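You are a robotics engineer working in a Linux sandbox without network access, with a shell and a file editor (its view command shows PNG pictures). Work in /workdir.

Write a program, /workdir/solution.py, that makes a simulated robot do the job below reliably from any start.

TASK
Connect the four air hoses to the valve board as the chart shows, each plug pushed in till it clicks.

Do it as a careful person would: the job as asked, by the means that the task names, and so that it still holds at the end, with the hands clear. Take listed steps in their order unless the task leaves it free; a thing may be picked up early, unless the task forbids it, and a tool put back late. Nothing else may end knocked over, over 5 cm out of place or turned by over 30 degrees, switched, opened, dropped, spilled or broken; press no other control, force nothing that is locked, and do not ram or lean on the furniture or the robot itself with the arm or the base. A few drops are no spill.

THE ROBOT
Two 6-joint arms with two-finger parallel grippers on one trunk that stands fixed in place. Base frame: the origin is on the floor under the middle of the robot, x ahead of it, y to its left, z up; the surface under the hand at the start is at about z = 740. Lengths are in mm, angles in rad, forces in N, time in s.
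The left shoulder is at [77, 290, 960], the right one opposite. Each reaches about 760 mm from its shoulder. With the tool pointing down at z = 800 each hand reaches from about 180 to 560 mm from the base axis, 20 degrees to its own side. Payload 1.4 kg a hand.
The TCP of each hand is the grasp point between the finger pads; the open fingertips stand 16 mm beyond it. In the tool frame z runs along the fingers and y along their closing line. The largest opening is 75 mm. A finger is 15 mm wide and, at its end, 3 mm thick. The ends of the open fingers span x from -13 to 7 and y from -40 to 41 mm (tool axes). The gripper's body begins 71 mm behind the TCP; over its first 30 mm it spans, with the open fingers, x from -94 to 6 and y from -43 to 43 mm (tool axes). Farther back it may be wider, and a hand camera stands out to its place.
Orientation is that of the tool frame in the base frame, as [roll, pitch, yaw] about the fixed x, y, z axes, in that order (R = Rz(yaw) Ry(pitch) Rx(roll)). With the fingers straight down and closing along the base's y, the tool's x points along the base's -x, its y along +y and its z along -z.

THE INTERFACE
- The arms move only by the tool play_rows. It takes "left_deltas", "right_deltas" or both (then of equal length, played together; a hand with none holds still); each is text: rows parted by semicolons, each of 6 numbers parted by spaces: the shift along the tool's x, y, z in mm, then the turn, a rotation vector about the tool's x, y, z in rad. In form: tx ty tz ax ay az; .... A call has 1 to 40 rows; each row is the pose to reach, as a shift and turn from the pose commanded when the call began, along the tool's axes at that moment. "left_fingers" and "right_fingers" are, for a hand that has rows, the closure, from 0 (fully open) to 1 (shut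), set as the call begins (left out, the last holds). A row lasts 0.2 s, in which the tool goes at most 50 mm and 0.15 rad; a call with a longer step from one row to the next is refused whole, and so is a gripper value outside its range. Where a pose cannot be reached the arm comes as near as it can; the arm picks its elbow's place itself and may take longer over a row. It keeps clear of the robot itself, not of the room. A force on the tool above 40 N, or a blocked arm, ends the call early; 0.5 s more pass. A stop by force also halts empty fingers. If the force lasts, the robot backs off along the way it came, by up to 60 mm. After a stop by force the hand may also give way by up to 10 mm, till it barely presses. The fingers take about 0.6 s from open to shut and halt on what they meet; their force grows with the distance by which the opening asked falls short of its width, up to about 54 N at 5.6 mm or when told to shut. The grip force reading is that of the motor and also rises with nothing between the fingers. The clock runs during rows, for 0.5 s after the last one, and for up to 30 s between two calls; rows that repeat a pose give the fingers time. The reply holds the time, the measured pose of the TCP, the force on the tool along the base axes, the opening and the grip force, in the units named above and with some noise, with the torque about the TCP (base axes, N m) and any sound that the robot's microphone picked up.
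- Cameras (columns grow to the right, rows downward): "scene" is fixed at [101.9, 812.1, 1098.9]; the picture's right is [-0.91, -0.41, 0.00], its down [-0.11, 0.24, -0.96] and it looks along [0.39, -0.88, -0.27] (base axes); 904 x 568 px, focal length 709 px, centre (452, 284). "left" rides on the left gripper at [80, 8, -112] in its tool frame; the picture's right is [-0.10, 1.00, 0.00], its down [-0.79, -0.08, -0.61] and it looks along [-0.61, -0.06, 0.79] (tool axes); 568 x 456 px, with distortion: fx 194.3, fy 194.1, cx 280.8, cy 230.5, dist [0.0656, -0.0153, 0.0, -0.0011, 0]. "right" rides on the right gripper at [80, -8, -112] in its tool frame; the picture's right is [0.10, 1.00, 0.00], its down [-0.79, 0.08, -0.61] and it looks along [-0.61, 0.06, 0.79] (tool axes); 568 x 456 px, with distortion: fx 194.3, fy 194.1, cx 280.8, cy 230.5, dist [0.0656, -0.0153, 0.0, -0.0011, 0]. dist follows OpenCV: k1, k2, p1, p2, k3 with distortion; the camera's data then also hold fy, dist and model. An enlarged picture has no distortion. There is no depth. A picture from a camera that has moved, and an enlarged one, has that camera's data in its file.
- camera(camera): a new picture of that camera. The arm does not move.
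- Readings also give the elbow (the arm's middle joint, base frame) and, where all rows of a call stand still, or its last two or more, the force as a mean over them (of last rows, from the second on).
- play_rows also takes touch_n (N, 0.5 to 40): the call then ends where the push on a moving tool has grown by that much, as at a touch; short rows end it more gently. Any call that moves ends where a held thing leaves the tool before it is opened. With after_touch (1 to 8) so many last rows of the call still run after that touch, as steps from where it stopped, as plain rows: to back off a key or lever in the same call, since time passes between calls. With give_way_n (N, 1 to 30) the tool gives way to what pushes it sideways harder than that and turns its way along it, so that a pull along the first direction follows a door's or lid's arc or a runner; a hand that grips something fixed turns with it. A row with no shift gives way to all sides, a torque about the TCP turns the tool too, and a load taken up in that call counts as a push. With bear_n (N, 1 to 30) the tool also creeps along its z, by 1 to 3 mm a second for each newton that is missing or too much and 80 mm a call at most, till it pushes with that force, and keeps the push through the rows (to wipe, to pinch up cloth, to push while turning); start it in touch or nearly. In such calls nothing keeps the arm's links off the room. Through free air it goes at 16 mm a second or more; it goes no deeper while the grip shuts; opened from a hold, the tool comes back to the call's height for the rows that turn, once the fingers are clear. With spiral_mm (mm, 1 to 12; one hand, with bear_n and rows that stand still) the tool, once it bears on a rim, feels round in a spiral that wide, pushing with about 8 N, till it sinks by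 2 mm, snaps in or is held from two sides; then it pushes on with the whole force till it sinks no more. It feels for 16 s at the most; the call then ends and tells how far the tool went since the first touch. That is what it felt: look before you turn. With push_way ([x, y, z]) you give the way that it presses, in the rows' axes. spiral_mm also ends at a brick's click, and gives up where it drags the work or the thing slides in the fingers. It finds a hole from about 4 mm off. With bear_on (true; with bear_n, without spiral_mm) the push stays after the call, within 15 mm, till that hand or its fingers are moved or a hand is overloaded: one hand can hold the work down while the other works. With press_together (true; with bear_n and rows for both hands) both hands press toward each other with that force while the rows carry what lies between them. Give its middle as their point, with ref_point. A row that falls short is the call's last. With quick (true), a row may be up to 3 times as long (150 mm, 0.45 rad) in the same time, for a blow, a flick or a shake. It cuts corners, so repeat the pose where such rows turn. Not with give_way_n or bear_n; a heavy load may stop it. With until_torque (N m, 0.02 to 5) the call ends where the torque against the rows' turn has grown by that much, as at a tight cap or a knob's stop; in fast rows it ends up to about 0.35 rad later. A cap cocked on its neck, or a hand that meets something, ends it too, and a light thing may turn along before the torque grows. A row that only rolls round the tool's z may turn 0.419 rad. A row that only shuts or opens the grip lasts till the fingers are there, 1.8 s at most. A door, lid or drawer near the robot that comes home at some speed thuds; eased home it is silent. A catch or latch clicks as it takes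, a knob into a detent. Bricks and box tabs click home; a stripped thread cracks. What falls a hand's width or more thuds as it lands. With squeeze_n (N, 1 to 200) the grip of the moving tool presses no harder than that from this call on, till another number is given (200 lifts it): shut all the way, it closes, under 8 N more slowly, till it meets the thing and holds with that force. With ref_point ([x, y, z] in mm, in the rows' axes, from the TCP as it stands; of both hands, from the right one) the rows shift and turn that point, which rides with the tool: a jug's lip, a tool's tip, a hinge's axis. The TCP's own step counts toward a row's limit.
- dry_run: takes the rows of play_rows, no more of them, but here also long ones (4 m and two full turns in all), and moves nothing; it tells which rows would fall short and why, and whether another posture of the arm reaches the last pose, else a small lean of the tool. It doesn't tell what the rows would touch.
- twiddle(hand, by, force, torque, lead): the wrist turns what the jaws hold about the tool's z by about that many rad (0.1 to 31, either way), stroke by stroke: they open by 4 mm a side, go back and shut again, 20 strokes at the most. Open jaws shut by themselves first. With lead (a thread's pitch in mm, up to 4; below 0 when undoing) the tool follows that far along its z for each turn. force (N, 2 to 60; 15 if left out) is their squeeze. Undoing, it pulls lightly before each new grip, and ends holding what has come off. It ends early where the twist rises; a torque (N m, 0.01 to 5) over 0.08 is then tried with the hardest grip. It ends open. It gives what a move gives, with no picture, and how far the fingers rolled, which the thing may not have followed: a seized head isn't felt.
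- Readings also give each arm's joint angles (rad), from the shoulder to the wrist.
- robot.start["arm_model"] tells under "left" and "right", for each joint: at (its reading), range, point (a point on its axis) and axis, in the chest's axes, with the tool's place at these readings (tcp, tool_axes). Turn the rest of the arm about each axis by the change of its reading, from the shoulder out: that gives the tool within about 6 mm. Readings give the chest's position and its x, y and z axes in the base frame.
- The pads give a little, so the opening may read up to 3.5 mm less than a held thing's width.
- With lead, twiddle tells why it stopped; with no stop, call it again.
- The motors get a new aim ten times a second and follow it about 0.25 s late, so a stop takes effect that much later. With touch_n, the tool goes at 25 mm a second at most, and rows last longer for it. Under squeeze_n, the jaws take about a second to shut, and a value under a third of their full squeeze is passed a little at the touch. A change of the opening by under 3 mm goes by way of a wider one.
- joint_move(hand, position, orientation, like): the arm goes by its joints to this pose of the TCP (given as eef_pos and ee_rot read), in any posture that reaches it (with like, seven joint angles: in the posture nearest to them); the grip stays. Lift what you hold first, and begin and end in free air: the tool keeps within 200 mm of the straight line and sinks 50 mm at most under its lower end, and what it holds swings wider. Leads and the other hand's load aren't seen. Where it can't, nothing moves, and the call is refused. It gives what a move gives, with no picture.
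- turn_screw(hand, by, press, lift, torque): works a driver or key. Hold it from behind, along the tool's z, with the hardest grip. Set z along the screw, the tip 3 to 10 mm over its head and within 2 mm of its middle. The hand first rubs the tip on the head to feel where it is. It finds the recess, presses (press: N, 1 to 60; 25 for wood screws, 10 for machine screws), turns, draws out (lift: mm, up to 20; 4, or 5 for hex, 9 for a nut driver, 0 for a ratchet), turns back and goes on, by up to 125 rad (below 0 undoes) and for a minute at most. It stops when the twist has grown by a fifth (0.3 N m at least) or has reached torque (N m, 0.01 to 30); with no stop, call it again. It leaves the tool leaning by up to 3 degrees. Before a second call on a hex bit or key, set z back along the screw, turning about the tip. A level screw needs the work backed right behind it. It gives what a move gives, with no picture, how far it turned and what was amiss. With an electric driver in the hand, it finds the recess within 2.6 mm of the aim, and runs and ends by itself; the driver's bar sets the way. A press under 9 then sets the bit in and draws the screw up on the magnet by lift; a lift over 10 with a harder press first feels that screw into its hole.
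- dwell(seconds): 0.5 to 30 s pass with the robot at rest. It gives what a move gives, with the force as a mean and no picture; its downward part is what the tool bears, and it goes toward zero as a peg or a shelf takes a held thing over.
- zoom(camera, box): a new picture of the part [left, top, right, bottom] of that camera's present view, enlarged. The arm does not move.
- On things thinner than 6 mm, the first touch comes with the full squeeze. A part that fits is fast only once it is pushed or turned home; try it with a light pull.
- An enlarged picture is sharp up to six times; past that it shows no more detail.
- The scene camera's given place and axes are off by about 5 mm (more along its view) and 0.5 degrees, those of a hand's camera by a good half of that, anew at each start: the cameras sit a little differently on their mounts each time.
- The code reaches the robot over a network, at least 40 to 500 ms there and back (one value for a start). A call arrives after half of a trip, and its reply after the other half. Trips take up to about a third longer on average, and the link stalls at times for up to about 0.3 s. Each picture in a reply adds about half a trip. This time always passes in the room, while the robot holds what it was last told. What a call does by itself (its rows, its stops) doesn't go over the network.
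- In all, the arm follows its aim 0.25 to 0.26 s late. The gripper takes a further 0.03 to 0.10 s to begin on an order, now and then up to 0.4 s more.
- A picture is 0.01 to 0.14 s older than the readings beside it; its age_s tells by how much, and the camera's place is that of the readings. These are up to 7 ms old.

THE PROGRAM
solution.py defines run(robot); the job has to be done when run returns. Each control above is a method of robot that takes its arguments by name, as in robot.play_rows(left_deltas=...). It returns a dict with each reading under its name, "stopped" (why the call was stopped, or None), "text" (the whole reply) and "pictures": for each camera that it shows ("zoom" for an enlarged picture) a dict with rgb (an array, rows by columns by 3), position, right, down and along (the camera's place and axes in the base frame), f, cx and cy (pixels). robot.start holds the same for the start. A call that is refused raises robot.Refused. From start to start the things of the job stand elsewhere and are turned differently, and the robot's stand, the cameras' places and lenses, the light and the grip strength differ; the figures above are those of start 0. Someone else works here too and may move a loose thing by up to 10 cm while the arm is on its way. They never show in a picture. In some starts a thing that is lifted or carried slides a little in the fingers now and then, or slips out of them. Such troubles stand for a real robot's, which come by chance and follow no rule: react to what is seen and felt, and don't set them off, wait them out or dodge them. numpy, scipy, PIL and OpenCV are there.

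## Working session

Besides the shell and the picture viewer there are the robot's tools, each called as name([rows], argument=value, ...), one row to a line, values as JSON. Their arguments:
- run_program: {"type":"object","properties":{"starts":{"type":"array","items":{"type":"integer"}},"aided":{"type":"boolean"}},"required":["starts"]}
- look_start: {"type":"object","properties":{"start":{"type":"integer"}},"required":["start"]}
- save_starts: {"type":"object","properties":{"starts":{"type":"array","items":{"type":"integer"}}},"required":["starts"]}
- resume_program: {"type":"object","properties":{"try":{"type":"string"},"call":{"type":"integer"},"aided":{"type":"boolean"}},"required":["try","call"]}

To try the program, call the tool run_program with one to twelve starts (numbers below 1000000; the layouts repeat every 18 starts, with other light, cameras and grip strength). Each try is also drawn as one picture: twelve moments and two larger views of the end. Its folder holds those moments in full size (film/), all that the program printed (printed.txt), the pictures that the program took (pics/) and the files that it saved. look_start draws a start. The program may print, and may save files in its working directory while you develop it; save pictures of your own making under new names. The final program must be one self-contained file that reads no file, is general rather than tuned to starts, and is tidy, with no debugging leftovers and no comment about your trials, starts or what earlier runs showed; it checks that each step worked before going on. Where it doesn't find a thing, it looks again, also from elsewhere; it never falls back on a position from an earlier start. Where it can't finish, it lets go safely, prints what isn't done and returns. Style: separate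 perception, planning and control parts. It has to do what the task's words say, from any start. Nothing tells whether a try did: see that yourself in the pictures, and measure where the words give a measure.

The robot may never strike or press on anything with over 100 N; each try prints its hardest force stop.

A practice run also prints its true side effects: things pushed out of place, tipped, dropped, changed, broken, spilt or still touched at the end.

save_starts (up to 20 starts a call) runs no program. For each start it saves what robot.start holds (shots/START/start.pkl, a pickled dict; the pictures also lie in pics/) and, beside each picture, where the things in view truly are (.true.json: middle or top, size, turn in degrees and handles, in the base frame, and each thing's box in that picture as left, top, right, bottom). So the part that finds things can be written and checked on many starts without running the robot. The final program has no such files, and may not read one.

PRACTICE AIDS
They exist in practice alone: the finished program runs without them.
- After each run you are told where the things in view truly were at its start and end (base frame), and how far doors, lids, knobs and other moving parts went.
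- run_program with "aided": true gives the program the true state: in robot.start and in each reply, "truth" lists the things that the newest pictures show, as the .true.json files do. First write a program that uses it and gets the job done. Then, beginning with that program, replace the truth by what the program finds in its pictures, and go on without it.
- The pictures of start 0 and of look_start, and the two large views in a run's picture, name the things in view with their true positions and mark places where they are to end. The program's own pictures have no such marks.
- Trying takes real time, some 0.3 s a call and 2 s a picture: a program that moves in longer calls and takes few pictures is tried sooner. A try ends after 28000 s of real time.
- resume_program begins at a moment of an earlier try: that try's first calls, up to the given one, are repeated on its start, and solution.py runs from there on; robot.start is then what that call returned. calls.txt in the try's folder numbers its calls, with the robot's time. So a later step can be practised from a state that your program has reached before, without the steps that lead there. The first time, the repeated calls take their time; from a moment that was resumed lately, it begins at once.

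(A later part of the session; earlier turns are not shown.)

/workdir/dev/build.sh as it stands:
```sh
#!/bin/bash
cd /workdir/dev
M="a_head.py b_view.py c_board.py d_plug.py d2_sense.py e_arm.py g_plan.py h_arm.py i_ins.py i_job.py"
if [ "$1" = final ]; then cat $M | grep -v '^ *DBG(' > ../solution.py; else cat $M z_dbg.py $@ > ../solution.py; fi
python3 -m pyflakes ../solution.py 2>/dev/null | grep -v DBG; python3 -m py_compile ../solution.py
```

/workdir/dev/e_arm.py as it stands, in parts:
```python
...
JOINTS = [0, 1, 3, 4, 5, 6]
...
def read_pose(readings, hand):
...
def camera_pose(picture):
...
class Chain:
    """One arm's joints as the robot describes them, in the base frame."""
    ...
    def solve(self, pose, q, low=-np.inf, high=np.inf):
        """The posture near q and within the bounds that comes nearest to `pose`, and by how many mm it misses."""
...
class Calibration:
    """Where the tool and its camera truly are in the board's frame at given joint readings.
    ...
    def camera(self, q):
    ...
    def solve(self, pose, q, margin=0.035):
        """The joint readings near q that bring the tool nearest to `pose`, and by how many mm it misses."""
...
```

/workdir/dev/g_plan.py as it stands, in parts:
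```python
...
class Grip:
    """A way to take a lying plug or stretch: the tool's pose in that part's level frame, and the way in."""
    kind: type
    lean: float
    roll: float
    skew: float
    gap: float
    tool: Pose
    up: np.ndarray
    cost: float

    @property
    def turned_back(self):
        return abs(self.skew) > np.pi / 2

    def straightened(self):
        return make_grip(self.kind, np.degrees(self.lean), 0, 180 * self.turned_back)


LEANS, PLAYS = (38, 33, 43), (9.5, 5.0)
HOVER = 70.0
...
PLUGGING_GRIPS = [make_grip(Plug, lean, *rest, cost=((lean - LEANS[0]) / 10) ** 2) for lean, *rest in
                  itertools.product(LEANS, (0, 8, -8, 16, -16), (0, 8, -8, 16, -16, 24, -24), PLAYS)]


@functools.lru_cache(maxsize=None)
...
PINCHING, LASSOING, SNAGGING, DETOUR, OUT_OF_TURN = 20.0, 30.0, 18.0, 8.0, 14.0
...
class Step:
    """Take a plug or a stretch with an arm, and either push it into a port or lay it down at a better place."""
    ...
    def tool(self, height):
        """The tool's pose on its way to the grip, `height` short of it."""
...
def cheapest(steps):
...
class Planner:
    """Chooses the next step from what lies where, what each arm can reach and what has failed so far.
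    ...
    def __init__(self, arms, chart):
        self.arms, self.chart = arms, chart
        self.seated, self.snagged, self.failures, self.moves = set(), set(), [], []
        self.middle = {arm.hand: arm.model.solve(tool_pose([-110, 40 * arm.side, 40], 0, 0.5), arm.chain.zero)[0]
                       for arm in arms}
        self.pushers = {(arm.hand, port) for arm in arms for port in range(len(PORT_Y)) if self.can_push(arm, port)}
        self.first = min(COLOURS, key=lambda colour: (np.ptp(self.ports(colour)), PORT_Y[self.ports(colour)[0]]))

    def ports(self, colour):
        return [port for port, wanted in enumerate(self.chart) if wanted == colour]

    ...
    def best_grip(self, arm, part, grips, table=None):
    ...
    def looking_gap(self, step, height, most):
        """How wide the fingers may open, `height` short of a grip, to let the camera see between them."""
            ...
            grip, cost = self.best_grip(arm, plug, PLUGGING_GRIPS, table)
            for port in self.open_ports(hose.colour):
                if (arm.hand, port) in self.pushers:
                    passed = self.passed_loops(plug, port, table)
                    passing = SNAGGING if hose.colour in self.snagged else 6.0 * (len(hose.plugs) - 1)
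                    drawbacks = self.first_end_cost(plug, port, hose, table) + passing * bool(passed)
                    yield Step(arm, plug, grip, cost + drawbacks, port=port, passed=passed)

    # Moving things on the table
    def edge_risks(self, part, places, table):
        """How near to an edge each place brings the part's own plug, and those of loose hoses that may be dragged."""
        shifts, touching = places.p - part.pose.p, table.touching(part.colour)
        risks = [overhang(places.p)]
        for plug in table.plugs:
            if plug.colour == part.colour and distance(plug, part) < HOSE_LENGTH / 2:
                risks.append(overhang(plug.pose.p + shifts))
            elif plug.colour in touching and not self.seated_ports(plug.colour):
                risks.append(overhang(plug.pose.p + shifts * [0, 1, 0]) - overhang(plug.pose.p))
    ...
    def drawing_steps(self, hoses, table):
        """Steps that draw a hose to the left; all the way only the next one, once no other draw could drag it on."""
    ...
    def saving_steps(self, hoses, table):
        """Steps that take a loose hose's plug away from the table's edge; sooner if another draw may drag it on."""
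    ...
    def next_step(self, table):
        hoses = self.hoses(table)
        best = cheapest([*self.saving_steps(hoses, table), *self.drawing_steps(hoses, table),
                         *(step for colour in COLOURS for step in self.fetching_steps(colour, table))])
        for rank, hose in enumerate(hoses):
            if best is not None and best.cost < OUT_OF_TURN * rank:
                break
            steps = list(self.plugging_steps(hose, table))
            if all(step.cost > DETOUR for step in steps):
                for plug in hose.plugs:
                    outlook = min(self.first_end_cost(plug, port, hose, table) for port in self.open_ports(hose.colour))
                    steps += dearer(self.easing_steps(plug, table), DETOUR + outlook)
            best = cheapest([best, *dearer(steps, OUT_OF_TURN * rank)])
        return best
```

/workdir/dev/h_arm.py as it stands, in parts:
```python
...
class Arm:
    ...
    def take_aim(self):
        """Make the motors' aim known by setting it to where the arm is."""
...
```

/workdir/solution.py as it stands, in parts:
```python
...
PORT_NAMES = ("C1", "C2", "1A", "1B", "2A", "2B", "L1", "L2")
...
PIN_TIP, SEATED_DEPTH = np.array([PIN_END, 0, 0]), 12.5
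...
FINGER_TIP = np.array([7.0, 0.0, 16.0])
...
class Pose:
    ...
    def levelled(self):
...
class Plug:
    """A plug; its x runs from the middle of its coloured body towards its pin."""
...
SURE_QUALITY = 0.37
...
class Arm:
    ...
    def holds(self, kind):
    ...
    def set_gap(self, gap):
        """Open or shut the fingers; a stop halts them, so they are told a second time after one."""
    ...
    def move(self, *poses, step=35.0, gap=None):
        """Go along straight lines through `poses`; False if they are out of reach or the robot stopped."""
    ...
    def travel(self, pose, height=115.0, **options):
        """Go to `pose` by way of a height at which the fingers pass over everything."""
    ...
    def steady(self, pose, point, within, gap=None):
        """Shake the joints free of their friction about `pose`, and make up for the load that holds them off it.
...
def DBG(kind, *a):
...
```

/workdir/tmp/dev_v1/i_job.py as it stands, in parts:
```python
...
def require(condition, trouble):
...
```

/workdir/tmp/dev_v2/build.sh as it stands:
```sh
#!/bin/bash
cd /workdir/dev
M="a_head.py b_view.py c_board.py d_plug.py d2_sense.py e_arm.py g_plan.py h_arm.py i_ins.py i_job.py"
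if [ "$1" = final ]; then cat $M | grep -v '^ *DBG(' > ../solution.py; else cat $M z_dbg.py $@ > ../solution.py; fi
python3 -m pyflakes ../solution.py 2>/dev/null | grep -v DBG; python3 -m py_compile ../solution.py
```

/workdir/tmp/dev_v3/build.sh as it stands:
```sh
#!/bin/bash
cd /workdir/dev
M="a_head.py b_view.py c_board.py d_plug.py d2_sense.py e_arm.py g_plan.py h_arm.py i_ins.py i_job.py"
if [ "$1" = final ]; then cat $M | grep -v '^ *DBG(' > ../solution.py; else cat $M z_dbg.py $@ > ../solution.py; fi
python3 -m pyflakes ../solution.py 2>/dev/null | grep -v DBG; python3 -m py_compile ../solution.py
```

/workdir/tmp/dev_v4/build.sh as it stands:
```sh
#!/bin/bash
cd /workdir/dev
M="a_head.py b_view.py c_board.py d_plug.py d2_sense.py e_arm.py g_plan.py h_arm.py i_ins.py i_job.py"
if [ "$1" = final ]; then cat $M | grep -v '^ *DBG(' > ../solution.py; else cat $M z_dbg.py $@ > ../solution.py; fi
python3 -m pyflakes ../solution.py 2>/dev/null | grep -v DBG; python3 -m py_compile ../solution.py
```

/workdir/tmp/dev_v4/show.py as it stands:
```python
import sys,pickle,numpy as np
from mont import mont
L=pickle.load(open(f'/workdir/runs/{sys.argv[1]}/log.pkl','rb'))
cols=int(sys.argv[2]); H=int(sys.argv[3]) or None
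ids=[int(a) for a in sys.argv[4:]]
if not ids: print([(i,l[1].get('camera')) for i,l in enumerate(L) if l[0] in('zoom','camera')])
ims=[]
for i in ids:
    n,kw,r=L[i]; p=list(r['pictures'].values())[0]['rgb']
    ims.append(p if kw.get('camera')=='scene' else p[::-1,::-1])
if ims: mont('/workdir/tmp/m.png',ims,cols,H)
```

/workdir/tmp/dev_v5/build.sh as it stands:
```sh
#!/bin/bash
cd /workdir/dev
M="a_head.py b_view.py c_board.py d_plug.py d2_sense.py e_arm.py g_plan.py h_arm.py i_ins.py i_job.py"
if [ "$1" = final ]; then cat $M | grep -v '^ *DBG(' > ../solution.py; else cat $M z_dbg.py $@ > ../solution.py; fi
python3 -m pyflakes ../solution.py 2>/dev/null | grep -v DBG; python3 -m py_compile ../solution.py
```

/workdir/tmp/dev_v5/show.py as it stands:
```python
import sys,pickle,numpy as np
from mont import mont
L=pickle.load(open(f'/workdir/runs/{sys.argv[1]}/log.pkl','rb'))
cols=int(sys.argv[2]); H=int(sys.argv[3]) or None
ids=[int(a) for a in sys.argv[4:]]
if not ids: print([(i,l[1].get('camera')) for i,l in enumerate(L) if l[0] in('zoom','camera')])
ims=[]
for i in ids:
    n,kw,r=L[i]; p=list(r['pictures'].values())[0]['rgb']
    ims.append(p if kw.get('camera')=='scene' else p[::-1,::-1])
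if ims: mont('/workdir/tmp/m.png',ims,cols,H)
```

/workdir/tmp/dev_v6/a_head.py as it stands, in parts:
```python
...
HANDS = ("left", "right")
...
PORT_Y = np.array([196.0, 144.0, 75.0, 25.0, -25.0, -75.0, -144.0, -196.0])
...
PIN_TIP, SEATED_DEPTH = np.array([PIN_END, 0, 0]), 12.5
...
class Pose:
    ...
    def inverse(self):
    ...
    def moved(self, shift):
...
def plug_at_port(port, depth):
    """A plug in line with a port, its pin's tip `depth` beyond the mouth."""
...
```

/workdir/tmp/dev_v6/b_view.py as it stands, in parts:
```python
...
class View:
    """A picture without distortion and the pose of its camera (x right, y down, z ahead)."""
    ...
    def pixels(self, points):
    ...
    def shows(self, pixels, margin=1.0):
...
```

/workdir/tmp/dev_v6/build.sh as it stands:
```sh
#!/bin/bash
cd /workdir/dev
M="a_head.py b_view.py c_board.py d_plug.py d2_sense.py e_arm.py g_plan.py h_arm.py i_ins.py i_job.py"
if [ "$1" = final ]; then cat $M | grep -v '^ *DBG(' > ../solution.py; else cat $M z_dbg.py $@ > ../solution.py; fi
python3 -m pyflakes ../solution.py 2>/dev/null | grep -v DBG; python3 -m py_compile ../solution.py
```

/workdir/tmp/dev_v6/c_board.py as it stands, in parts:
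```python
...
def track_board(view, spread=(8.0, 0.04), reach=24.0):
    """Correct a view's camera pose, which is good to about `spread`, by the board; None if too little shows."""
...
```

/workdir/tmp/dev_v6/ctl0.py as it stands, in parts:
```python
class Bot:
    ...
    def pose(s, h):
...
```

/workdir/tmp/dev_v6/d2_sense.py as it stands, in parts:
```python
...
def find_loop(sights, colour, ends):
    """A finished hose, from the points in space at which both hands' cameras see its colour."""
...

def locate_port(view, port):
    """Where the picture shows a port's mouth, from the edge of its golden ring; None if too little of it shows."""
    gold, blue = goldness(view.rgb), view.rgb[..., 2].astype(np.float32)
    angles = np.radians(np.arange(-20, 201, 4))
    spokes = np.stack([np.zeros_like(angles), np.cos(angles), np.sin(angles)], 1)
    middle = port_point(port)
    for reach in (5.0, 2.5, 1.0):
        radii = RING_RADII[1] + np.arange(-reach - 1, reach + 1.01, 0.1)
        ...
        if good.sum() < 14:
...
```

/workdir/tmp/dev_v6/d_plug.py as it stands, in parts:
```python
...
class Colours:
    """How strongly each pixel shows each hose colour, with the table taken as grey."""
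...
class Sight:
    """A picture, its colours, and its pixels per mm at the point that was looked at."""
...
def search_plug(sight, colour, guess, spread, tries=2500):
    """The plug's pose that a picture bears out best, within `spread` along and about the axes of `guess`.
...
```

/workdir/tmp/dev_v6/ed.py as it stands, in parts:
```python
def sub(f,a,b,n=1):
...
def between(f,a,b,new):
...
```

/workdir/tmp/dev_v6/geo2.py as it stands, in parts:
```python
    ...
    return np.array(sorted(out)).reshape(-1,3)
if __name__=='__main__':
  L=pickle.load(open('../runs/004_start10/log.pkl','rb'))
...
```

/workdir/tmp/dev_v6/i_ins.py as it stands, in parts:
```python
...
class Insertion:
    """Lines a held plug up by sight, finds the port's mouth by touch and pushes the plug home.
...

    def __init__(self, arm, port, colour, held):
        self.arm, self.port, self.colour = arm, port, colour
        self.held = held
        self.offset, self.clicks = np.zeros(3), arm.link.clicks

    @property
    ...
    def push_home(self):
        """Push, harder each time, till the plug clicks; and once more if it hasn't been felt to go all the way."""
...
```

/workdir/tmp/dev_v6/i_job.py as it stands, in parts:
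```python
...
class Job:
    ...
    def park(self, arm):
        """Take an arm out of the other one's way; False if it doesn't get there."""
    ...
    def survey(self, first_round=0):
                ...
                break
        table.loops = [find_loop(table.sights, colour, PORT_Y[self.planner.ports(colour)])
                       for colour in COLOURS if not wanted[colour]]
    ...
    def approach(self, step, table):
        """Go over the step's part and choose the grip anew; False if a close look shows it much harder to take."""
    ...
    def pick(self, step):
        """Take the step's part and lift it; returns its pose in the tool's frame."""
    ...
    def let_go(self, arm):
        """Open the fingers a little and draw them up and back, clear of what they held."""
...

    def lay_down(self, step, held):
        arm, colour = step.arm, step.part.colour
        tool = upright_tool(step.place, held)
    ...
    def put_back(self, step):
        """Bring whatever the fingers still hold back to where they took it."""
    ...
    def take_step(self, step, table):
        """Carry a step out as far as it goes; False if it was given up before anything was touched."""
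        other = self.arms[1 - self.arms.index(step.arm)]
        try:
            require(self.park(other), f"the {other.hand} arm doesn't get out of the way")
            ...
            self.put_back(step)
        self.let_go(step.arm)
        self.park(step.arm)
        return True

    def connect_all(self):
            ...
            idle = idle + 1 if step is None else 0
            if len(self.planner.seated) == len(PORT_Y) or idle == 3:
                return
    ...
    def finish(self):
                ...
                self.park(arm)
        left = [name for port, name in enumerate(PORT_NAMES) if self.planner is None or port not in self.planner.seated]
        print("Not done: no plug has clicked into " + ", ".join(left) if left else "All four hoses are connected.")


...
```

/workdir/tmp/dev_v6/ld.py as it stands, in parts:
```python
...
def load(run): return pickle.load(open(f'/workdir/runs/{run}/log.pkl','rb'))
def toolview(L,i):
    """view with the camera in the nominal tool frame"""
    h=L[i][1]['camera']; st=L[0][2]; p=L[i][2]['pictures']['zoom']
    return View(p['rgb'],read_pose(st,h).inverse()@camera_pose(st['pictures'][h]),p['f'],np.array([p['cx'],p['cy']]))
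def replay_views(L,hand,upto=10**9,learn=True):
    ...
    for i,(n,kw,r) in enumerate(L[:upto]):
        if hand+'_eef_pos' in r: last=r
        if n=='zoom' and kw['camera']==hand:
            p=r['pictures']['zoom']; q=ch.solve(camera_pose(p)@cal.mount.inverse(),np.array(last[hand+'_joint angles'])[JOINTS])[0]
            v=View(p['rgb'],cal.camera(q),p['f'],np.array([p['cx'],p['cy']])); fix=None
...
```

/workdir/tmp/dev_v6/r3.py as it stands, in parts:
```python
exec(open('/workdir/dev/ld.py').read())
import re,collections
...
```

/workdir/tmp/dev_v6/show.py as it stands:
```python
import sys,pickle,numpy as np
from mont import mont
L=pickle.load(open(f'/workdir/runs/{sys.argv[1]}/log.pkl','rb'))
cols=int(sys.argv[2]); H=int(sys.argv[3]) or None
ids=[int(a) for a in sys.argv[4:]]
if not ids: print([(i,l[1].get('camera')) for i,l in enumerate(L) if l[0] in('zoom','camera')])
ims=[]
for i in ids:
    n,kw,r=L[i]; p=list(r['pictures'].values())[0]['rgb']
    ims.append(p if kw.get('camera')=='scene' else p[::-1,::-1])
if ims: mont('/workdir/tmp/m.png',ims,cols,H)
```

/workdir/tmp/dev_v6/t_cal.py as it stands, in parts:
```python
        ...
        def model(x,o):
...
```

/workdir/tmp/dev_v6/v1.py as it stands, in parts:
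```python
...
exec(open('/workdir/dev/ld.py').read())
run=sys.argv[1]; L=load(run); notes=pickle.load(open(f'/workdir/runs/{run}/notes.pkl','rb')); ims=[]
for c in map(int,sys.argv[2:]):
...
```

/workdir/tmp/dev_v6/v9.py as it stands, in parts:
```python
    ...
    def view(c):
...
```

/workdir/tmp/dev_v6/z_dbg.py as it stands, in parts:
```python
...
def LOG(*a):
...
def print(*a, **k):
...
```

View /workdir/runs/029_start141/film.png

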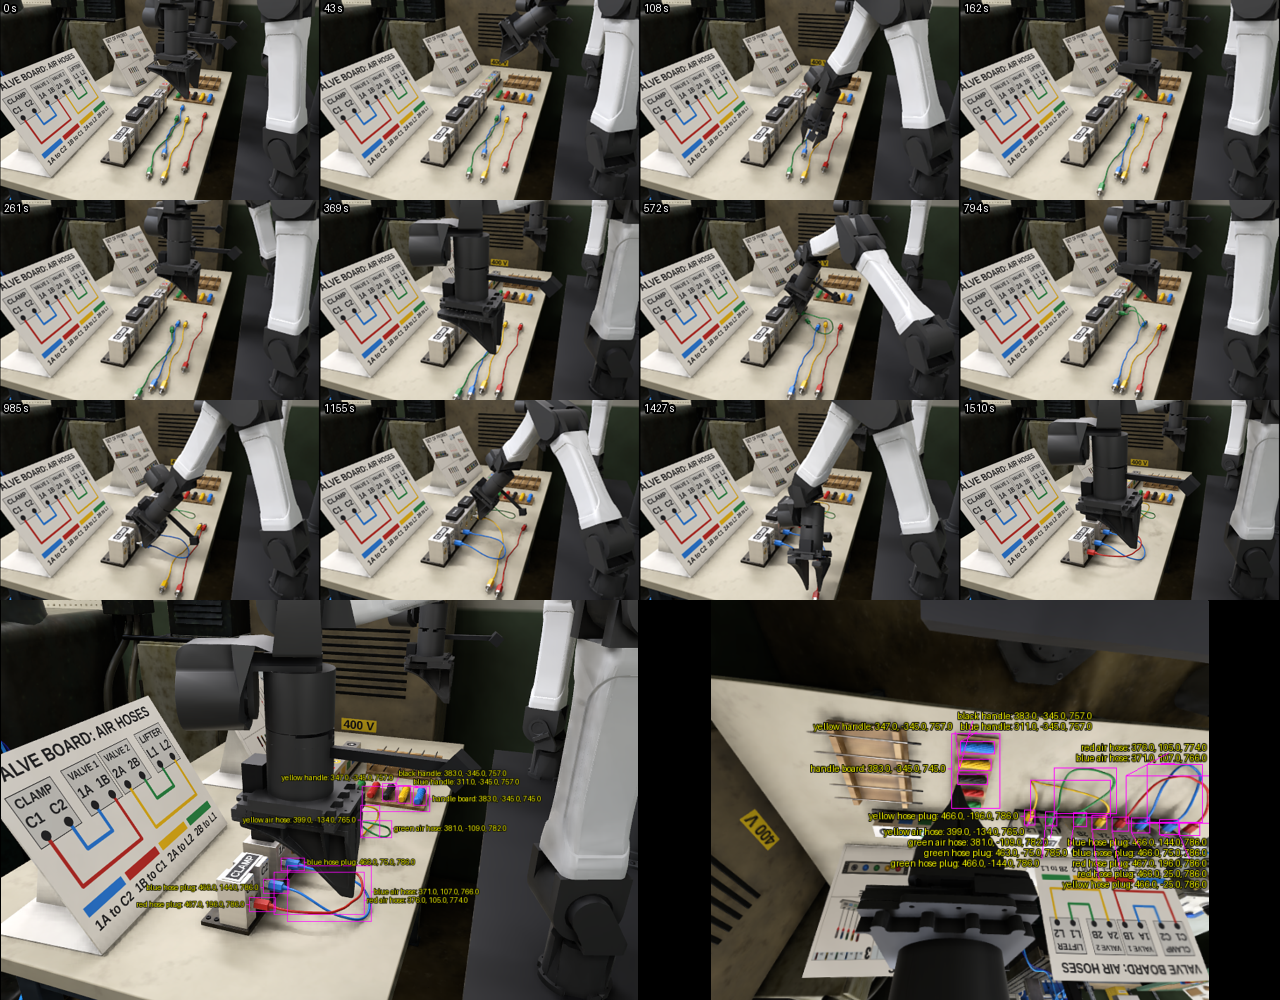

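```bash
cd /workdir/dev && cat ld.py && cat > s1.py <<'E'
"""seating depth from the last survey's pictures"""
exec(open('/workdir/dev/ld.py').read())
CH=['red','blue','blue','red','yellow','green','green','yellow']
def last_sights(run):
    L=load(run); notes=pickle.load(open(f'/workdir/runs/{run}/notes.pkl','rb')); st=L[0][2]
    plans=[n for n in notes if n[1]=='plan']; cal={}
    for h in HANDS: cal[h]=Calibration(Chain(st,h),read_pose(st,h).inverse()@camera_pose(st['pictures'][h])); cal[h].values=plans[0][4][h]
    ids=[i for i in range(plans[-1][0]+1) if L[i][0]=='zoom'][-4:]; out=[]
    for c in ids:
        h=L[c][1]['camera']; last=[x[2] for x in L[:c+1] if h+'_eef_pos' in x[2]][-1]; p=L[c][2]['pictures']['zoom']
        q=cal[h].chain.solve(camera_pose(p)@cal[h].mount.inverse(),np.array(last[h+'_joint angles'])[JOINTS])[0]
        v=View(p['rgb'],cal[h].camera(q),p['f'],np.array([p['cx'],p['cy']]))
        out.append(Sight(v,Colours(v.rgb,plans[0][5][h]),v.f/np.linalg.norm(v.camera.p-[-115,0,0])))
    return out,ids
if __name__=='__main__':
  for run in sys.argv[1:]:
    S,ids=last_sights(run); print(run,ids)
    for s in S:
        fix=track_board(s.view,(3.0,0.01),8.0)
        s2=replace(s,view=fix.view) if fix else s
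        row=[]
        for port in range(8):
            g=plug_at_port(port,SEATED_DEPTH)
            if not s.view.shows(s.view.pixels(g.p),25): row.append('     -     '); continue
            p=search_plug(s2,CH[port],g.moved([-1.5,0,0]),(5,0.4,0.4,0.55,0.03,0.03),300)
            row.append('%5.1f(%.2f)'%(p.pose.p[0]-g.p[0],p.quality))
        print('  ',fix and len(fix.marks),*row)
E
python3 s1.py 029_start141 029_start123 029_start110 029_start119 029_start124
```

```text
import pickle,sys,time,os
sys.path.insert(0,"/workdir/dev")
for f in ('a_head','b_view','c_board','d_plug','d2_sense','e_arm','g_plan','h_arm','i_ins','i_job','dbg'): exec(open('/workdir/dev/'+f+'.py').read())
from mont import mont
np.set_printoptions(precision=2,suppress=True,linewidth=200)
def load(run): return pickle.load(open(f'/workdir/runs/{run}/log.pkl','rb'))
def toolview(L,i):
    """view with the camera in the nominal tool frame"""
    h=L[i][1]['camera']; st=L[0][2]; p=L[i][2]['pictures']['zoom']
    return View(p['rgb'],read_pose(st,h).inverse()@camera_pose(st['pictures'][h]),p['f'],np.array([p['cx'],p['cy']]))
def replay_views(L,hand,upto=10**9,learn=True):
    """all zooms of a hand with q; learns the calibration from wide ones"""
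    st=L[0][2]; ch=Chain(st,hand); cal=Calibration(ch,read_pose(st,hand).inverse()@camera_pose(st['pictures'][hand])); last=st; out={}
    for i,(n,kw,r) in enumerate(L[:upto]):
        if hand+'_eef_pos' in r: last=r
        if n=='zoom' and kw['camera']==hand:
            p=r['pictures']['zoom']; q=ch.solve(camera_pose(p)@cal.mount.inverse(),np.array(last[hand+'_joint angles'])[JOINTS])[0]
            v=View(p['rgb'],cal.camera(q),p['f'],np.array([p['cx'],p['cy']])); fix=None
            if learn and p['f']<560:
                fix=(track_board(v) if len(cal.sightings)>3 else None) or find_board(v)
                if fix: cal.learn(q,fix)
            out[i]=(v,q,fix)
    return cal,{i:(v.seen_from(cal.camera(q)),q,f) for i,(v,q,f) in out.items()}
def joint_log(L):
    """(call, hand, q before, aim before, aim, q after, rows, stopped)"""
    st=L[0][2]; ch={h:Chain(st,h) for h in HANDS}; aim={h:None for h in HANDS}; last=st; out=[]
    for i,(n,kw,r) in enumerate(L):
        if n=='joint_move': aim[kw['hand']]=Pose(np.array(kw['position']),Rotation.from_euler('xyz',kw['orientation']).as_matrix())
        if n=='play_rows':
            h=[x for x in kw if 'deltas' in x][0].split('_')[0]
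            rows=np.array([[float(v) for v in row.split()] for row in kw[h+'_deltas'].split(';')])
            a0=aim[h]; aim[h]=aim[h]@Pose(rows[-1,:3],turn(rows[-1,3:]))
            q0=ch[h].solve(read_pose(last,h),np.array(last[h+'_joint angles'])[JOINTS])[0]; q1=ch[h].solve(read_pose(r,h),np.array(r[h+'_joint angles'])[JOINTS])[0]
            out.append((i,h,q0,ch[h].solve(a0,q0)[0],ch[h].solve(aim[h],q1)[0],q1,len(rows),r['stopped']))
            if r['stopped']: aim[h]=read_pose(r,h)
        if 'left_eef_pos' in r: last=r
    return ch,out
029_start141 [603, 604, 605, 606]
   3  -0.4(0.56)  -1.5(-0.14)  -0.3(0.52)  -0.7(0.56)  -0.3(0.54)      -           -           -     
   6      -           -       -0.3(0.52)  -0.7(0.56)  -0.1(0.57)  -4.4(0.56)  -0.2(0.55)  -0.1(0.65)
   3      -           -           -           -       -0.3(0.60)  -4.5(0.62)  -0.5(0.66)  -0.4(0.64)
   6  -0.1(0.64)  -0.5(0.59)  -0.1(0.63)  -0.1(0.53)  -0.3(0.58)  -4.7(0.60)      -           -     
029_start123 [725, 726, 727, 728]
   3  -1.2(0.29)  -1.2(-0.11)   0.0(0.54)  -1.1(0.54)  -0.5(0.57)      -           -           -     
   6      -           -       -0.0(0.54)  -1.1(0.55)  -0.4(0.55)  -2.2(0.58)  -0.8(0.56)  -0.2(0.62)
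   3      -           -           -           -       -0.7(0.59)  -2.6(0.67)  -0.9(0.68)  -0.4(0.60)
   6  -0.3(0.66)  -0.3(0.58)  -0.5(0.46)  -0.8(0.58)  -0.9(0.58)      -           -           -     
029_start110 [460, 461, 462, 463]
   3  -0.9(0.50)   0.1(-0.01)   0.0(0.51)  -1.0(0.54)  -0.3(0.50)      -           -           -     
   6      -           -        0.1(0.50)  -0.7(0.53)  -0.5(0.54)  -0.5(0.53)  -0.7(0.49)  -0.1(0.61)
   3      -           -           -           -       -0.6(0.51)  -0.6(0.57)  -0.6(0.57)  -0.5(0.58)
   6  -0.3(0.62)  -0.6(0.56)  -0.2(0.59)  -0.4(0.51)  -0.3(0.50)      -           -           -     
029_start119 [678, 679, 680, 681]
   None  -5.8(0.35)  -1.4(-0.10)  -3.7(0.54)  -3.8(0.53)  -5.2(0.55)      -           -           -     
   5      -           -       -0.4(0.54)  -0.6(0.54)  -1.3(0.56)  -0.4(0.50)  -0.7(0.55)  -0.0(0.61)
   3      -           -           -           -       -0.9(0.54)  -0.8(0.51)  -0.2(0.61)  -0.3(0.54)
   6   0.2(0.64)  -0.5(0.55)  -0.1(0.56)  -0.3(0.50)  -0.9(0.53)      -           -           -     
029_start124 [536, 537, 538, 539]
   None  -3.0(0.61)  -2.2(-0.08)  -3.4(0.58)  -3.5(0.48)  -3.1(0.48)      -           -           -     
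   5      -           -       -0.3(0.58)  -0.9(0.52)  -0.3(0.53)  -1.1(0.59)  -0.7(0.55)  -0.1(0.62)
   3      -           -           -           -       -0.5(0.57)  -1.0(0.57)  -0.3(0.62)  -0.5(0.59)
   6  -0.1(0.66)  -0.5(0.56)  -0.4(0.59)  -0.7(0.52)  -0.1(0.54)      -           -           -     
```

```bash
cd /workdir/dev && cat > s2.py <<'E'
"""seating depth in all surveys against the truth"""
exec(open('/workdir/dev/ld.py').read())
CH=['red','blue','blue','red','yellow','green','green','yellow']
rows=[]
for run in sys.argv[2:]:
    L=load(run); notes=pickle.load(open(f'/workdir/runs/{run}/notes.pkl','rb')); st=L[0][2]
    y0={11:-50,16:-50,12:50,17:50}.get(int(run.split('start')[1])%18,0)
    plans=[n for n in notes if n[1]=='plan']; cal={}
    for h in HANDS: cal[h]=Calibration(Chain(st,h),read_pose(st,h).inverse()@camera_pose(st['pictures'][h])); cal[h].values=plans[0][4][h]
    for n in plans[::-1][::2]:
        if not n[3]: continue
        ids=[i for i in range(n[0]+1) if L[i][0]=='zoom'][-4:]; S=[]; t0=time.process_time()
        for c in ids:
            h=L[c][1]['camera']; last=[x[2] for x in L[:c+1] if h+'_eef_pos' in x[2]][-1]; p=L[c][2]['pictures']['zoom']
            q=cal[h].chain.solve(camera_pose(p)@cal[h].mount.inverse(),np.array(last[h+'_joint angles'])[JOINTS])[0]
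            v=View(p['rgb'],cal[h].camera(q),p['f'],np.array([p['cx'],p['cy']]))
            fix=track_board(v,(3.0,0.01),12.0)
            if fix: S.append((Sight(fix.view,Colours(v.rgb,plans[0][5][h]),v.f/np.linalg.norm(v.camera.p-[-115,0,0])),len(fix.marks)))
        for port in n[3]:
            g=plug_at_port(port,SEATED_DEPTH)
            tr=[o['centre'][0] for c in ids for o in L[c][2].get('truth',[]) if 'plug' in o['name'] and abs(o['centre'][1]-y0-PORT_Y[port])<8 and o['centre'][2]>775]
            m=[]
            for s,k in S:
                if s.view.shows(s.view.pixels(g.p),25):
                    p=search_plug(s,CH[port],g.moved([-2,0,0]),(6,0.4,0.4,0.55,0.03,0.03),200); m.append((p.pose.p[0]-g.p[0],p.quality,k))
            rows.append((run,n[0],port,tr[0] if tr else None,m))
    print(run,len(rows),'%.1f'%(time.process_time()-t0),flush=True)
pickle.dump(rows,open(f'/workdir/tmp/seat{sys.argv[1]}.pkl','wb'))
E
R=($(ls ../runs | grep -E '^02[789]_')); echo ${#R[@]}
(OMP_NUM_THREADS=1 python3 s2.py 0 ${R[@]:0:14} > ../tmp/s2a.txt 2>&1 &) ; OMP_NUM_THREADS=1 python3 s2.py 1 ${R[@]:14} | tail -3; sleep 20; tail -2 ../tmp/s2a.txt
```

```text
28
029_start124 403 0.7
029_start125 432 1.1
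029_start141 460 0.8
028_start115 402 0.7
028_start117 436 1.0
```

```bash
cd /workdir/dev && sleep 15; tail -1 ../tmp/s2a.txt; python3 - <<'E'
import pickle,numpy as np,collections
R=[r for k in (0,1) for r in pickle.load(open(f'/workdir/tmp/seat{k}.pkl','rb'))]
print(len(R),collections.Counter(r[3] for r in R))
for Q in (0.37,0.42,0.46):
    good=[(r,[d for d,q,k in r[4] if q>Q]) for r in R]
    print('Q',Q,'unmeasured',collections.Counter(r[2] for r,d in good if not d))
    ok=[(max(d),np.median(d)) for r,d in good if d and (r[3] or 466)>=465]
    print('  seated: max',np.percentile([o[0] for o in ok],[0,0.5,2,10,50,90,100]).round(1),'median',np.percentile([o[1] for o in ok],[0,0.5,2,10,50,90,100]).round(1))
for r,d in good:
    if d and (np.median(d)<-1.5 or (r[3] or 466)<465): print(r[:4],[(round(a,1),round(b,2),k) for a,b,k in r[4]])
E
```

```text
028_start117 436 1.0
896 Counter({466.0: 836, 467.0: 43, 465.0: 9, 463.0: 6, 464.0: 2})
Q 0.37 unmeasured Counter()
  seated: max [-2.4 -1.2 -0.9 -0.7 -0.4  0.   0.6] median [-2.5 -1.6 -1.  -0.8 -0.5 -0.2  0.5]
Q 0.42 unmeasured Counter()
  seated: max [-2.4 -1.2 -0.9 -0.7 -0.4  0.   0.6] median [-2.5 -1.6 -1.  -0.8 -0.5 -0.2  0.5]
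Q 0.46 unmeasured Counter({6: 1})
  seated: max [-2.4 -1.2 -0.9 -0.7 -0.4  0.   0.6] median [-2.5 -1.6 -1.  -0.8 -0.5 -0.2  0.5]
('027_start69', 782, 5, 465.0) [(np.float64(-1.3), np.float64(0.58), 6), (np.float64(-1.6), np.float64(0.57), 3), (np.float64(-1.6), np.float64(0.6), 6)]
('027_start69', 713, 5, 465.0) [(np.float64(-1.1), np.float64(0.58), 6), (np.float64(-1.8), np.float64(0.57), 3), (np.float64(-1.7), np.float64(0.61), 8)]
('027_start69', 537, 5, 465.0) [(np.float64(-1.5), np.float64(0.59), 10), (np.float64(-1.6), np.float64(0.54), 5), (np.float64(-1.6), np.float64(0.59), 10)]
('027_start69', 482, 5, 465.0) [(np.float64(-1.0), np.float64(0.57), 9), (np.float64(-1.6), np.float64(0.54), 5), (np.float64(-1.7), np.float64(0.55), 11)]
('027_start69', 430, 5, 465.0) [(np.float64(-1.1), np.float64(0.55), 10), (np.float64(-1.7), np.float64(0.54), 5), (np.float64(-1.6), np.float64(0.58), 11)]
('029_start123', 728, 5, 464.0) [(np.float64(-2.4), np.float64(0.58), 6), (np.float64(-2.5), np.float64(0.67), 3)]
('029_start123', 673, 5, 464.0) [(np.float64(-1.8), np.float64(0.58), 7), (np.float64(-2.0), np.float64(0.63), 3), (np.float64(-2.0), np.float64(0.65), 7)]
('029_start123', 628, 5, 465.0) [(np.float64(-2.6), np.float64(0.53), 7), (np.float64(-2.4), np.float64(0.65), 3), (np.float64(-2.5), np.float64(0.62), 7)]
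('029_start141', 606, 5, 463.0) [(np.float64(-4.5), np.float64(0.56), 6), (np.float64(-4.5), np.float64(0.62), 3), (np.float64(-4.7), np.float64(0.6), 6)]
('029_start141', 536, 5, 463.0) [(np.float64(-4.2), np.float64(0.54), 6), (np.float64(-4.6), np.float64(0.59), 3), (np.float64(-4.5), np.float64(0.6), 8)]
('029_start141', 477, 5, 463.0) [(np.float64(-4.4), np.float64(0.53), 7), (np.float64(-4.8), np.float64(0.6), 4), (np.float64(-4.6), np.float64(0.59), 8)]
('029_start141', 418, 5, 463.0) [(np.float64(-4.4), np.float64(0.55), 8), (np.float64(-4.7), np.float64(0.6), 5), (np.float64(-4.6), np.float64(0.58), 9)]
('029_start141', 339, 5, 463.0) [(np.float64(-4.3), np.float64(0.54), 9), (np.float64(-4.6), np.float64(0.59), 5), (np.float64(-4.6), np.float64(0.58), 11)]
('029_start141', 293, 5, 463.0) [(np.float64(-4.4), np.float64(0.54), 9), (np.float64(-4.5), np.float64(0.61), 5), (np.float64(-4.7), np.float64(0.59), 11)]
```

```bash
cd /workdir/dev && cat z_res.py && python3 - <<'E'
exec(open('ed.py').read())
sub('d2_sense.py','''def locate_port(view, port):
''','''def loosened_plugs(sights, chart, seated):
    """The plugs that stand farther out of their ports than a latched one does, by port."""
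    fixes = [(sight, track_board(sight.view, (3.0, 0.01), 12.0)) for sight in sights]
    sights = [replace(sight, view=fix.view) for sight, fix in fixes if fix is not None]
    loosened = {}
    for port in seated:
        guess = plug_at_port(port, SEATED_DEPTH - 2)
        seen = [search_plug(sight, chart[port], guess, (6.0, 0.4, 0.4, 0.55, 0.03, 0.03), 200)
                for sight in sights if sight.view.shows(sight.view.pixels(guess.p), 25)]
        depth = np.median([plug.pose(PIN_TIP)[0] for plug in seen if plug.quality > 0.42] or [SEATED_DEPTH])
        if depth < SEATED_DEPTH - 1.5:
            loosened[port] = Plug(chart[port], plug_at_port(port, depth))
    return loosened


def locate_port(view, port):
''')
sub('g_plan.py','''(0, 8, -8, 16, -16, 24, -24), PLAYS)]
''','''(0, 8, -8, 16, -16, 24, -24), PLAYS)]
PRESSING_GRIPS = [grip for grip in PLUGGING_GRIPS if grip.roll == grip.skew == 0]
''')
sub('g_plan.py','''        self.seated, self.snagged, self.failures, self.moves = set(), set(), [], []
''','''        self.seated, self.loosened, self.snagged = set(), {}, set()
        self.failures, self.moves, self.presses = [], [], []
''')
sub('g_plan.py','''    def ports(self, colour):
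''','''    @property
    def latched(self):
        return self.seated - set(self.loosened)

    def ports(self, colour):
''')
sub('g_plan.py','''    # Moving things on the table
''','''    def pressing_steps(self, table):
        """Steps that push a loosened plug home again, before a further pull takes it out."""
        for (port, plug), arm in itertools.product(self.loosened.items(), self.arms):
            if (arm.hand, port) in self.pushers and self.presses.count(port) < 3:
                grip, cost = self.best_grip(arm, plug, PRESSING_GRIPS, table)
                yield Step(arm, plug, grip, cost - LASSOING - PINCHING, port=port)

    # Moving things on the table
''')
sub('g_plan.py','''        best = cheapest([*self.saving_steps(hoses, table), *self.drawing_steps(hoses, table),
''','''        best = cheapest([*self.pressing_steps(table), *self.saving_steps(hoses, table),
                         *self.drawing_steps(hoses, table),
''')
sub('i_job.py','''        table.loops = [find_loop(''','''        self.planner.loosened = loosened_plugs(table.sights, self.planner.chart, self.planner.seated)
        table.loops = [find_loop(''')
sub('i_job.py','''    def lay_down(self, step, held):
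''','''    def press_home(self, step):
        """Take a loosened plug where it is, in its port, and push it in again."""
        arm, grip, expected = step.arm, step.grip, step.part
        colour, name = expected.colour, PORT_NAMES[step.port]
        self.planner.presses.append(step.port)
        gap = self.planner.looking_gap(step, 26, grip.gap + 6)
        require(arm.travel(step.tool(HOVER), gap=gap) and arm.move(step.tool(26), step=20.0),
                f"the way to {name} is barred")
        step.part = search_plug(arm.sight(expected.pose.p, 4.0), colour, expected.pose, (5, 6, 5, 0.55, 0.1, 0.06))
        DBG('pick', step.part, grip)
        require(step.part.quality > SURE_QUALITY, f"the {colour} plug in {name} isn't to be seen clearly")
        require(arm.steady(step.tool(18), FINGER_TIP, 2.5, grip.gap) and arm.move(step.tool(0), step=4.0)
                and arm.steady(step.tool(0), FINGER_TIP, 3.5), f"the fingers don't get to the {colour} plug in {name}")
        DBG('down', arm, step.tool(0))
        arm.set_gap(0)
        DBG('shut', arm, step.tool(0))
        require(arm.holds(Plug), f"the fingers have no proper hold on the {colour} plug in {name}")
        held = arm.tool.inverse() @ step.part.pose.levelled()
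        Insertion(arm, step.port, colour, held, step.part.pose.p - expected.pose.p).push_home()
        print(f"The {colour} plug had come loose in {name} and has been pushed again.")

    def lay_down(self, step, held):
''')
between('i_job.py','''        other = self.arms[1 - self.arms.index(step.arm)]
''','''        self.let_go(step.arm)
        self.park(step.arm)
        return True
''','''        other, pressing = self.arms[1 - self.arms.index(step.arm)], step.port in self.planner.seated
        try:
            require(self.park(other), f"the {other.hand} arm doesn't get out of the way")
            if pressing:
                self.press_home(step)
            elif self.approach(step, table):
                (self.plug_in if step.place is None else self.lay_down)(step, self.pick(step))
            else:
                self.park(step.arm)
                return False
        except Setback as setback:
            print(f"Setback: {setback}.")
            self.planner.failures.append(step)
            if isinstance(setback, Snag):
                self.planner.snagged.add(step.part.colour)
            if not pressing:
                self.put_back(step)
''')
sub('i_job.py',"if len(self.planner.seated) == len(PORT_Y) or idle == 3:","if len(self.planner.latched) == len(PORT_Y) or idle == 3:")
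sub('i_job.py','''        left = [name for port, name in enumerate(PORT_NAMES) if self.planner is None or port not in self.planner.seated]
        print("Not done: no plug has clicked into " + ", ".join(left) if left else "All four hoses are connected.")
''','''        latched = self.planner.latched if self.planner else ()
        left = [name for port, name in enumerate(PORT_NAMES) if port not in latched]
        print("Not done: no plug is latched in " + ", ".join(left) if left else "All four hoses are connected.")
''')
sub('i_ins.py','''    def __init__(self, arm, port, colour, held):
        self.arm, self.port, self.colour = arm, port, colour
        self.held = held
        self.offset, self.clicks = np.zeros(3), arm.link.clicks
''','''    def __init__(self, arm, port, colour, held, offset=(0, 0, 0)):
        self.arm, self.port, self.colour = arm, port, colour
        self.held, self.offset, self.clicks = held, np.array(offset, float), arm.link.clicks
''')
E
./build.sh; awk 'length>120' ../solution.py | grep -v -E "LOG|notes|extra" | head; sed -n 1,3p /dev/null; grep -n "PLUGS" ../runs/029_start141/dbg.txt | cut -c1-40; grep -n "PLUGS" ../runs/029_start123/dbg.txt | cut -c1-40 | tail -4
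```

```text
def restore(robot, run, call):
    """job as it was at that call of an earlier try"""
    global JOB
    L = pickle.load(open(f'/workdir/runs/{run}/log.pkl', 'rb')); notes = pickle.load(open(f'/workdir/runs/{run}/notes.pkl', 'rb'))
    now = robot.start; robot.start = L[0][2]; robot.log[0] = L[0]
    job = Job(robot); job.link.readings = now if 'left_eef_pos' in now else [r for _, _, r in L[:call + 1] if 'left_eef_pos' in r][-1]
    plan = [n for n in notes if n[1] == 'plan' and n[0] <= call][-1]
    for arm in job.arms:
        arm.model.values = plan[4][arm.hand]; aim = None
        for n, kw, r in L[:call + 1]:
            if n == 'joint_move' and kw['hand'] == arm.hand: aim = Pose(np.array(kw['position']), Rotation.from_euler('xyz', kw['orientation']).as_matrix())
            if n == 'play_rows' and arm.hand + '_deltas' in kw:
                row = np.array([float(v) for v in kw[arm.hand + '_deltas'].split(';')[-1].split()])
                aim = aim @ Pose(row[:3], turn(row[3:]))
                if r['stopped']: aim = read_pose(r, arm.hand)
        arm.aim = arm.chain.solve(aim, arm.posture())[0]
    [setattr(a, "tint", plan[5][a.hand]) for a in job.arms]; job.planner = Planner(job.arms, ['red', 'blue', 'blue', 'red', 'yellow', 'green', 'green', 'yellow']); job.planner.seated = set(plan[3])
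    helds = [n for n in notes if n[1] == 'held' and n[0] <= call]
    job.held = Pose(helds[-1][3], helds[-1][4]) if helds else None
    return job
def _run(robot): body(robot)
2:50 PLUGS r(-174,158,89;1.3) r(-170,-18
9:73 PLUGS r(-170,-182,-89;1.3) r(-174,1
16:96 PLUGS r(-174,158,90;1.3) r(-170,-1
23:118 PLUGS r(-174,158,89;1.3) r(-170,-
30:142 PLUGS r(-173,158,89;1.9) r(-170,-
37:165 PLUGS r(-172,-82,-90;1.9) r(-183,
40:169 PLUGS r(-172,-82,-90;1.9) r(-183,
79:234 PLUGS r(-172,-83,-90;1.9) r(-182,
86:257 PLUGS r(-171,-82,-90;1.8) r(-183,
102:293 PLUGS r(-185,-83,-94;1.6) r(-183
109:317 PLUGS r(-185,-83,-95;2.8) r(-183
116:339 PLUGS r(-185,-83,-95;2.2) r(-182
132:376 PLUGS r(-185,-83,-95;2.2) r(-183
156:418 PLUGS r(-185,-83,-94;1.6) r(-183
163:441 PLUGS r(-187,-84,-96;1.9) r(-183
179:477 PLUGS r(-186,-85,-97;1.9) r(-182
195:513 PLUGS r(-185,-83,-96;1.9) r(-183
202:536 PLUGS r(-183,-30,-94;1.2) r(-182
218:569 PLUGS r(-181,281,96;0.6) cpu 164
236:606 PLUGS  cpu 168 real 1588
217:652 PLUGS b(-113,-88,-70;1.4) cpu 19
224:673 PLUGS b(-113,-88,-72;1.3) cpu 19
231:694 PLUGS b(-110,-84,-80;1.2) cpu 19
247:728 PLUGS  cpu 202 real 1802
```

```bash
cd /workdir/dev && cat > z_res.py <<'E'


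def restore(robot, run, call):
    """job as it was at that call of an earlier try"""
    global JOB
    L = pickle.load(open(f'/workdir/runs/{run}/log.pkl', 'rb')); notes = pickle.load(open(f'/workdir/runs/{run}/notes.pkl', 'rb'))
    now = robot.start; robot.start = L[0][2]; robot.log[0] = L[0]
    job = Job(robot); job.link.readings = now if 'left_eef_pos' in now else [r for _, _, r in L[:call + 1] if 'left_eef_pos' in r][-1]
    plan = [n for n in notes if n[1] == 'plan' and n[0] <= call][-1]
    for arm in job.arms:
        arm.model.values = plan[4][arm.hand]; arm.tint = plan[5][arm.hand]; arm.take_aim()
    job.planner = Planner(job.arms, ['red', 'blue', 'blue', 'red', 'yellow', 'green', 'green', 'yellow']); job.planner.seated = set(plan[3]); job.planner.moves = list(plan[7])
    return job
def _run(robot): body(robot)
E
cat > res.sh <<'E'
#!/bin/bash
# res.sh RUN CALL STEPS: build a program that goes on from that moment
cat > ../tmp/body.py <<X
def body(robot):
    global MOST_STEPS
    MOST_STEPS = $3
    job = restore(robot, '$1', $2); job.connect_all(); LOG('loosened', job.planner.loosened); job.finish()
X
./build.sh z_res.py ../tmp/body.py
E
chmod +x res.sh; ./res.sh 029_start141 606 4
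```

```text
(no output)
```

resume_program(try="029_start141", call=606, aided=true)

```text
start 141: the program ran to its end; ended at 1578 s after 35 calls; force stops 0; side effects: none; picture: runs/030_start141/film.png
truly, at the start (base frame, mm): blue air hose middle [397.0, -55.0, 745.0]; blue hose plug middle [379.0, 122.0, 747.0], turned 126.0 degrees; blue hose plug middle [409.0, -233.0, 747.0], turned 144.0 degrees; red air hose middle [303.0, -13.0, 743.0]; red hose plug middle [302.0, 167.0, 747.0], turned 92.0 degrees; red hose plug middle [305.0, -194.0, 747.0], turned 74.0 degrees; yellow air hose middle [355.0, 48.0, 743.0]; yellow hose plug middle [346.0, 229.0, 747.0], turned 83.0 degrees; yellow hose plug middle [365.0, -132.0, 747.0], turned 82.0 degrees; green air hose middle [402.0, 46.0, 744.0]; green hose plug middle [390.0, 224.0, 747.0], turned 148.0 degrees; green hose plug middle [406.0, -133.0, 747.0], turned 90.0 degrees; blue handle middle [311.0, -345.0, 757.0], turned 84.0 degrees; yellow handle middle [347.0, -345.0, 757.0], turned 84.0 degrees; black handle middle [383.0, -345.0, 757.0], turned 84.0 degrees; handle board middle [383.0, -345.0, 745.0], turned -90.0 degrees
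truly, at the end (base frame, mm): blue air hose middle [371.0, 107.0, 766.0]; blue hose plug middle [466.0, 144.0, 786.0], turned 90.0 degrees; blue hose plug middle [466.0, 75.0, 786.0], turned 91.0 degrees; red air hose middle [376.0, 105.0, 774.0]; red hose plug middle [467.0, 196.0, 786.0], turned -90.0 degrees; red hose plug middle [466.0, 25.0, 786.0], turned 140.0 degrees; yellow air hose middle [399.0, -134.0, 765.0]; yellow hose plug middle [466.0, -196.0, 786.0], turned -89.0 degrees; yellow hose plug middle [466.0, -25.0, 786.0], turned -109.0 degrees; green air hose middle [383.0, -108.0, 783.0]; green hose plug middle [466.0, -75.0, 786.0], turned 89.0 degrees; green hose plug middle [466.0, -144.0, 786.0], turned -91.0 degrees; blue handle middle [311.0, -345.0, 757.0], turned 84.0 degrees; yellow handle middle [347.0, -345.0, 757.0], turned 84.0 degrees; black handle middle [383.0, -345.0, 757.0], turned 84.0 degrees; handle board middle [383.0, -345.0, 745.0], turned -90.0 degrees
truly, parts that move: air supply valve turns from 0 (shut) to 90 (open) degrees: 90 at the start, 90 to 90 on the way, 90 at the end
The green plug had come loose in 2B and has been pushed again.
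All four hoses are connected.
```

```bash
cd /workdir/dev && python3 tr.py 030_start141 | cut -c1-200; python3 show.py 030_start141 2 450; 
```

```text
8 PLUGS  cpu 4 real 12
8 STEP left green [-23. -75.  45.] Plug port 2B place None grip [38.  0.  0.] gap 26 cost -17.4
12   pick [-23.9 -75.8  44.4] [-4.8 -1.9] h -0 q 0.68   TRUE [463.0, -75.0, 785.0] t92
17   down [ 1.1 -1.2  0.6] [-0.2 -0.1 -0. ] F [-0.7, 1.1, 0.4] gap 26.0 0.0   TRUE [463.0, -75.0, 785.0] t92
18   shut [ 0.7 -0.5  0.6] [ 0.1 -0.1  0. ] F [-1.8, 1.1, -0.5] gap 15.2 54.4   TRUE [463.0, -75.0, 785.0] t92
19     tip shove 24.0 [14.   2.7  0.4] F [-7.1, 5.7, -0.2]   TRUE [466.0, -75.0, 785.0] t93
20     tip shove 28.0 [14.2  2.6  0.6] F [-4.9, 2.1, 1.3]   TRUE [466.0, -75.0, 785.0] t92
21     tip shove 32.0 [14.4  3.1  0.4] F [-7.1, 4.5, 0.6]   TRUE [466.0, -75.0, 785.0] t92
22     tip shove 32.0 [14.5  2.7  0.8] F [-3.0, -0.2, 3.3]   TRUE [466.0, -75.0, 785.0] t92
22 >> The green plug had come loose in 2B and has been pushed again.
32 PLUGS  cpu 7 real 79
32 loosened {}
34 >> All four hoses are connected.
[(5, 'left'), (6, 'left'), (7, 'right'), (8, 'right'), (12, 'left'), (29, 'left'), (30, 'left'), (31, 'right'), (32, 'right'), (35, 'scene')]
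```

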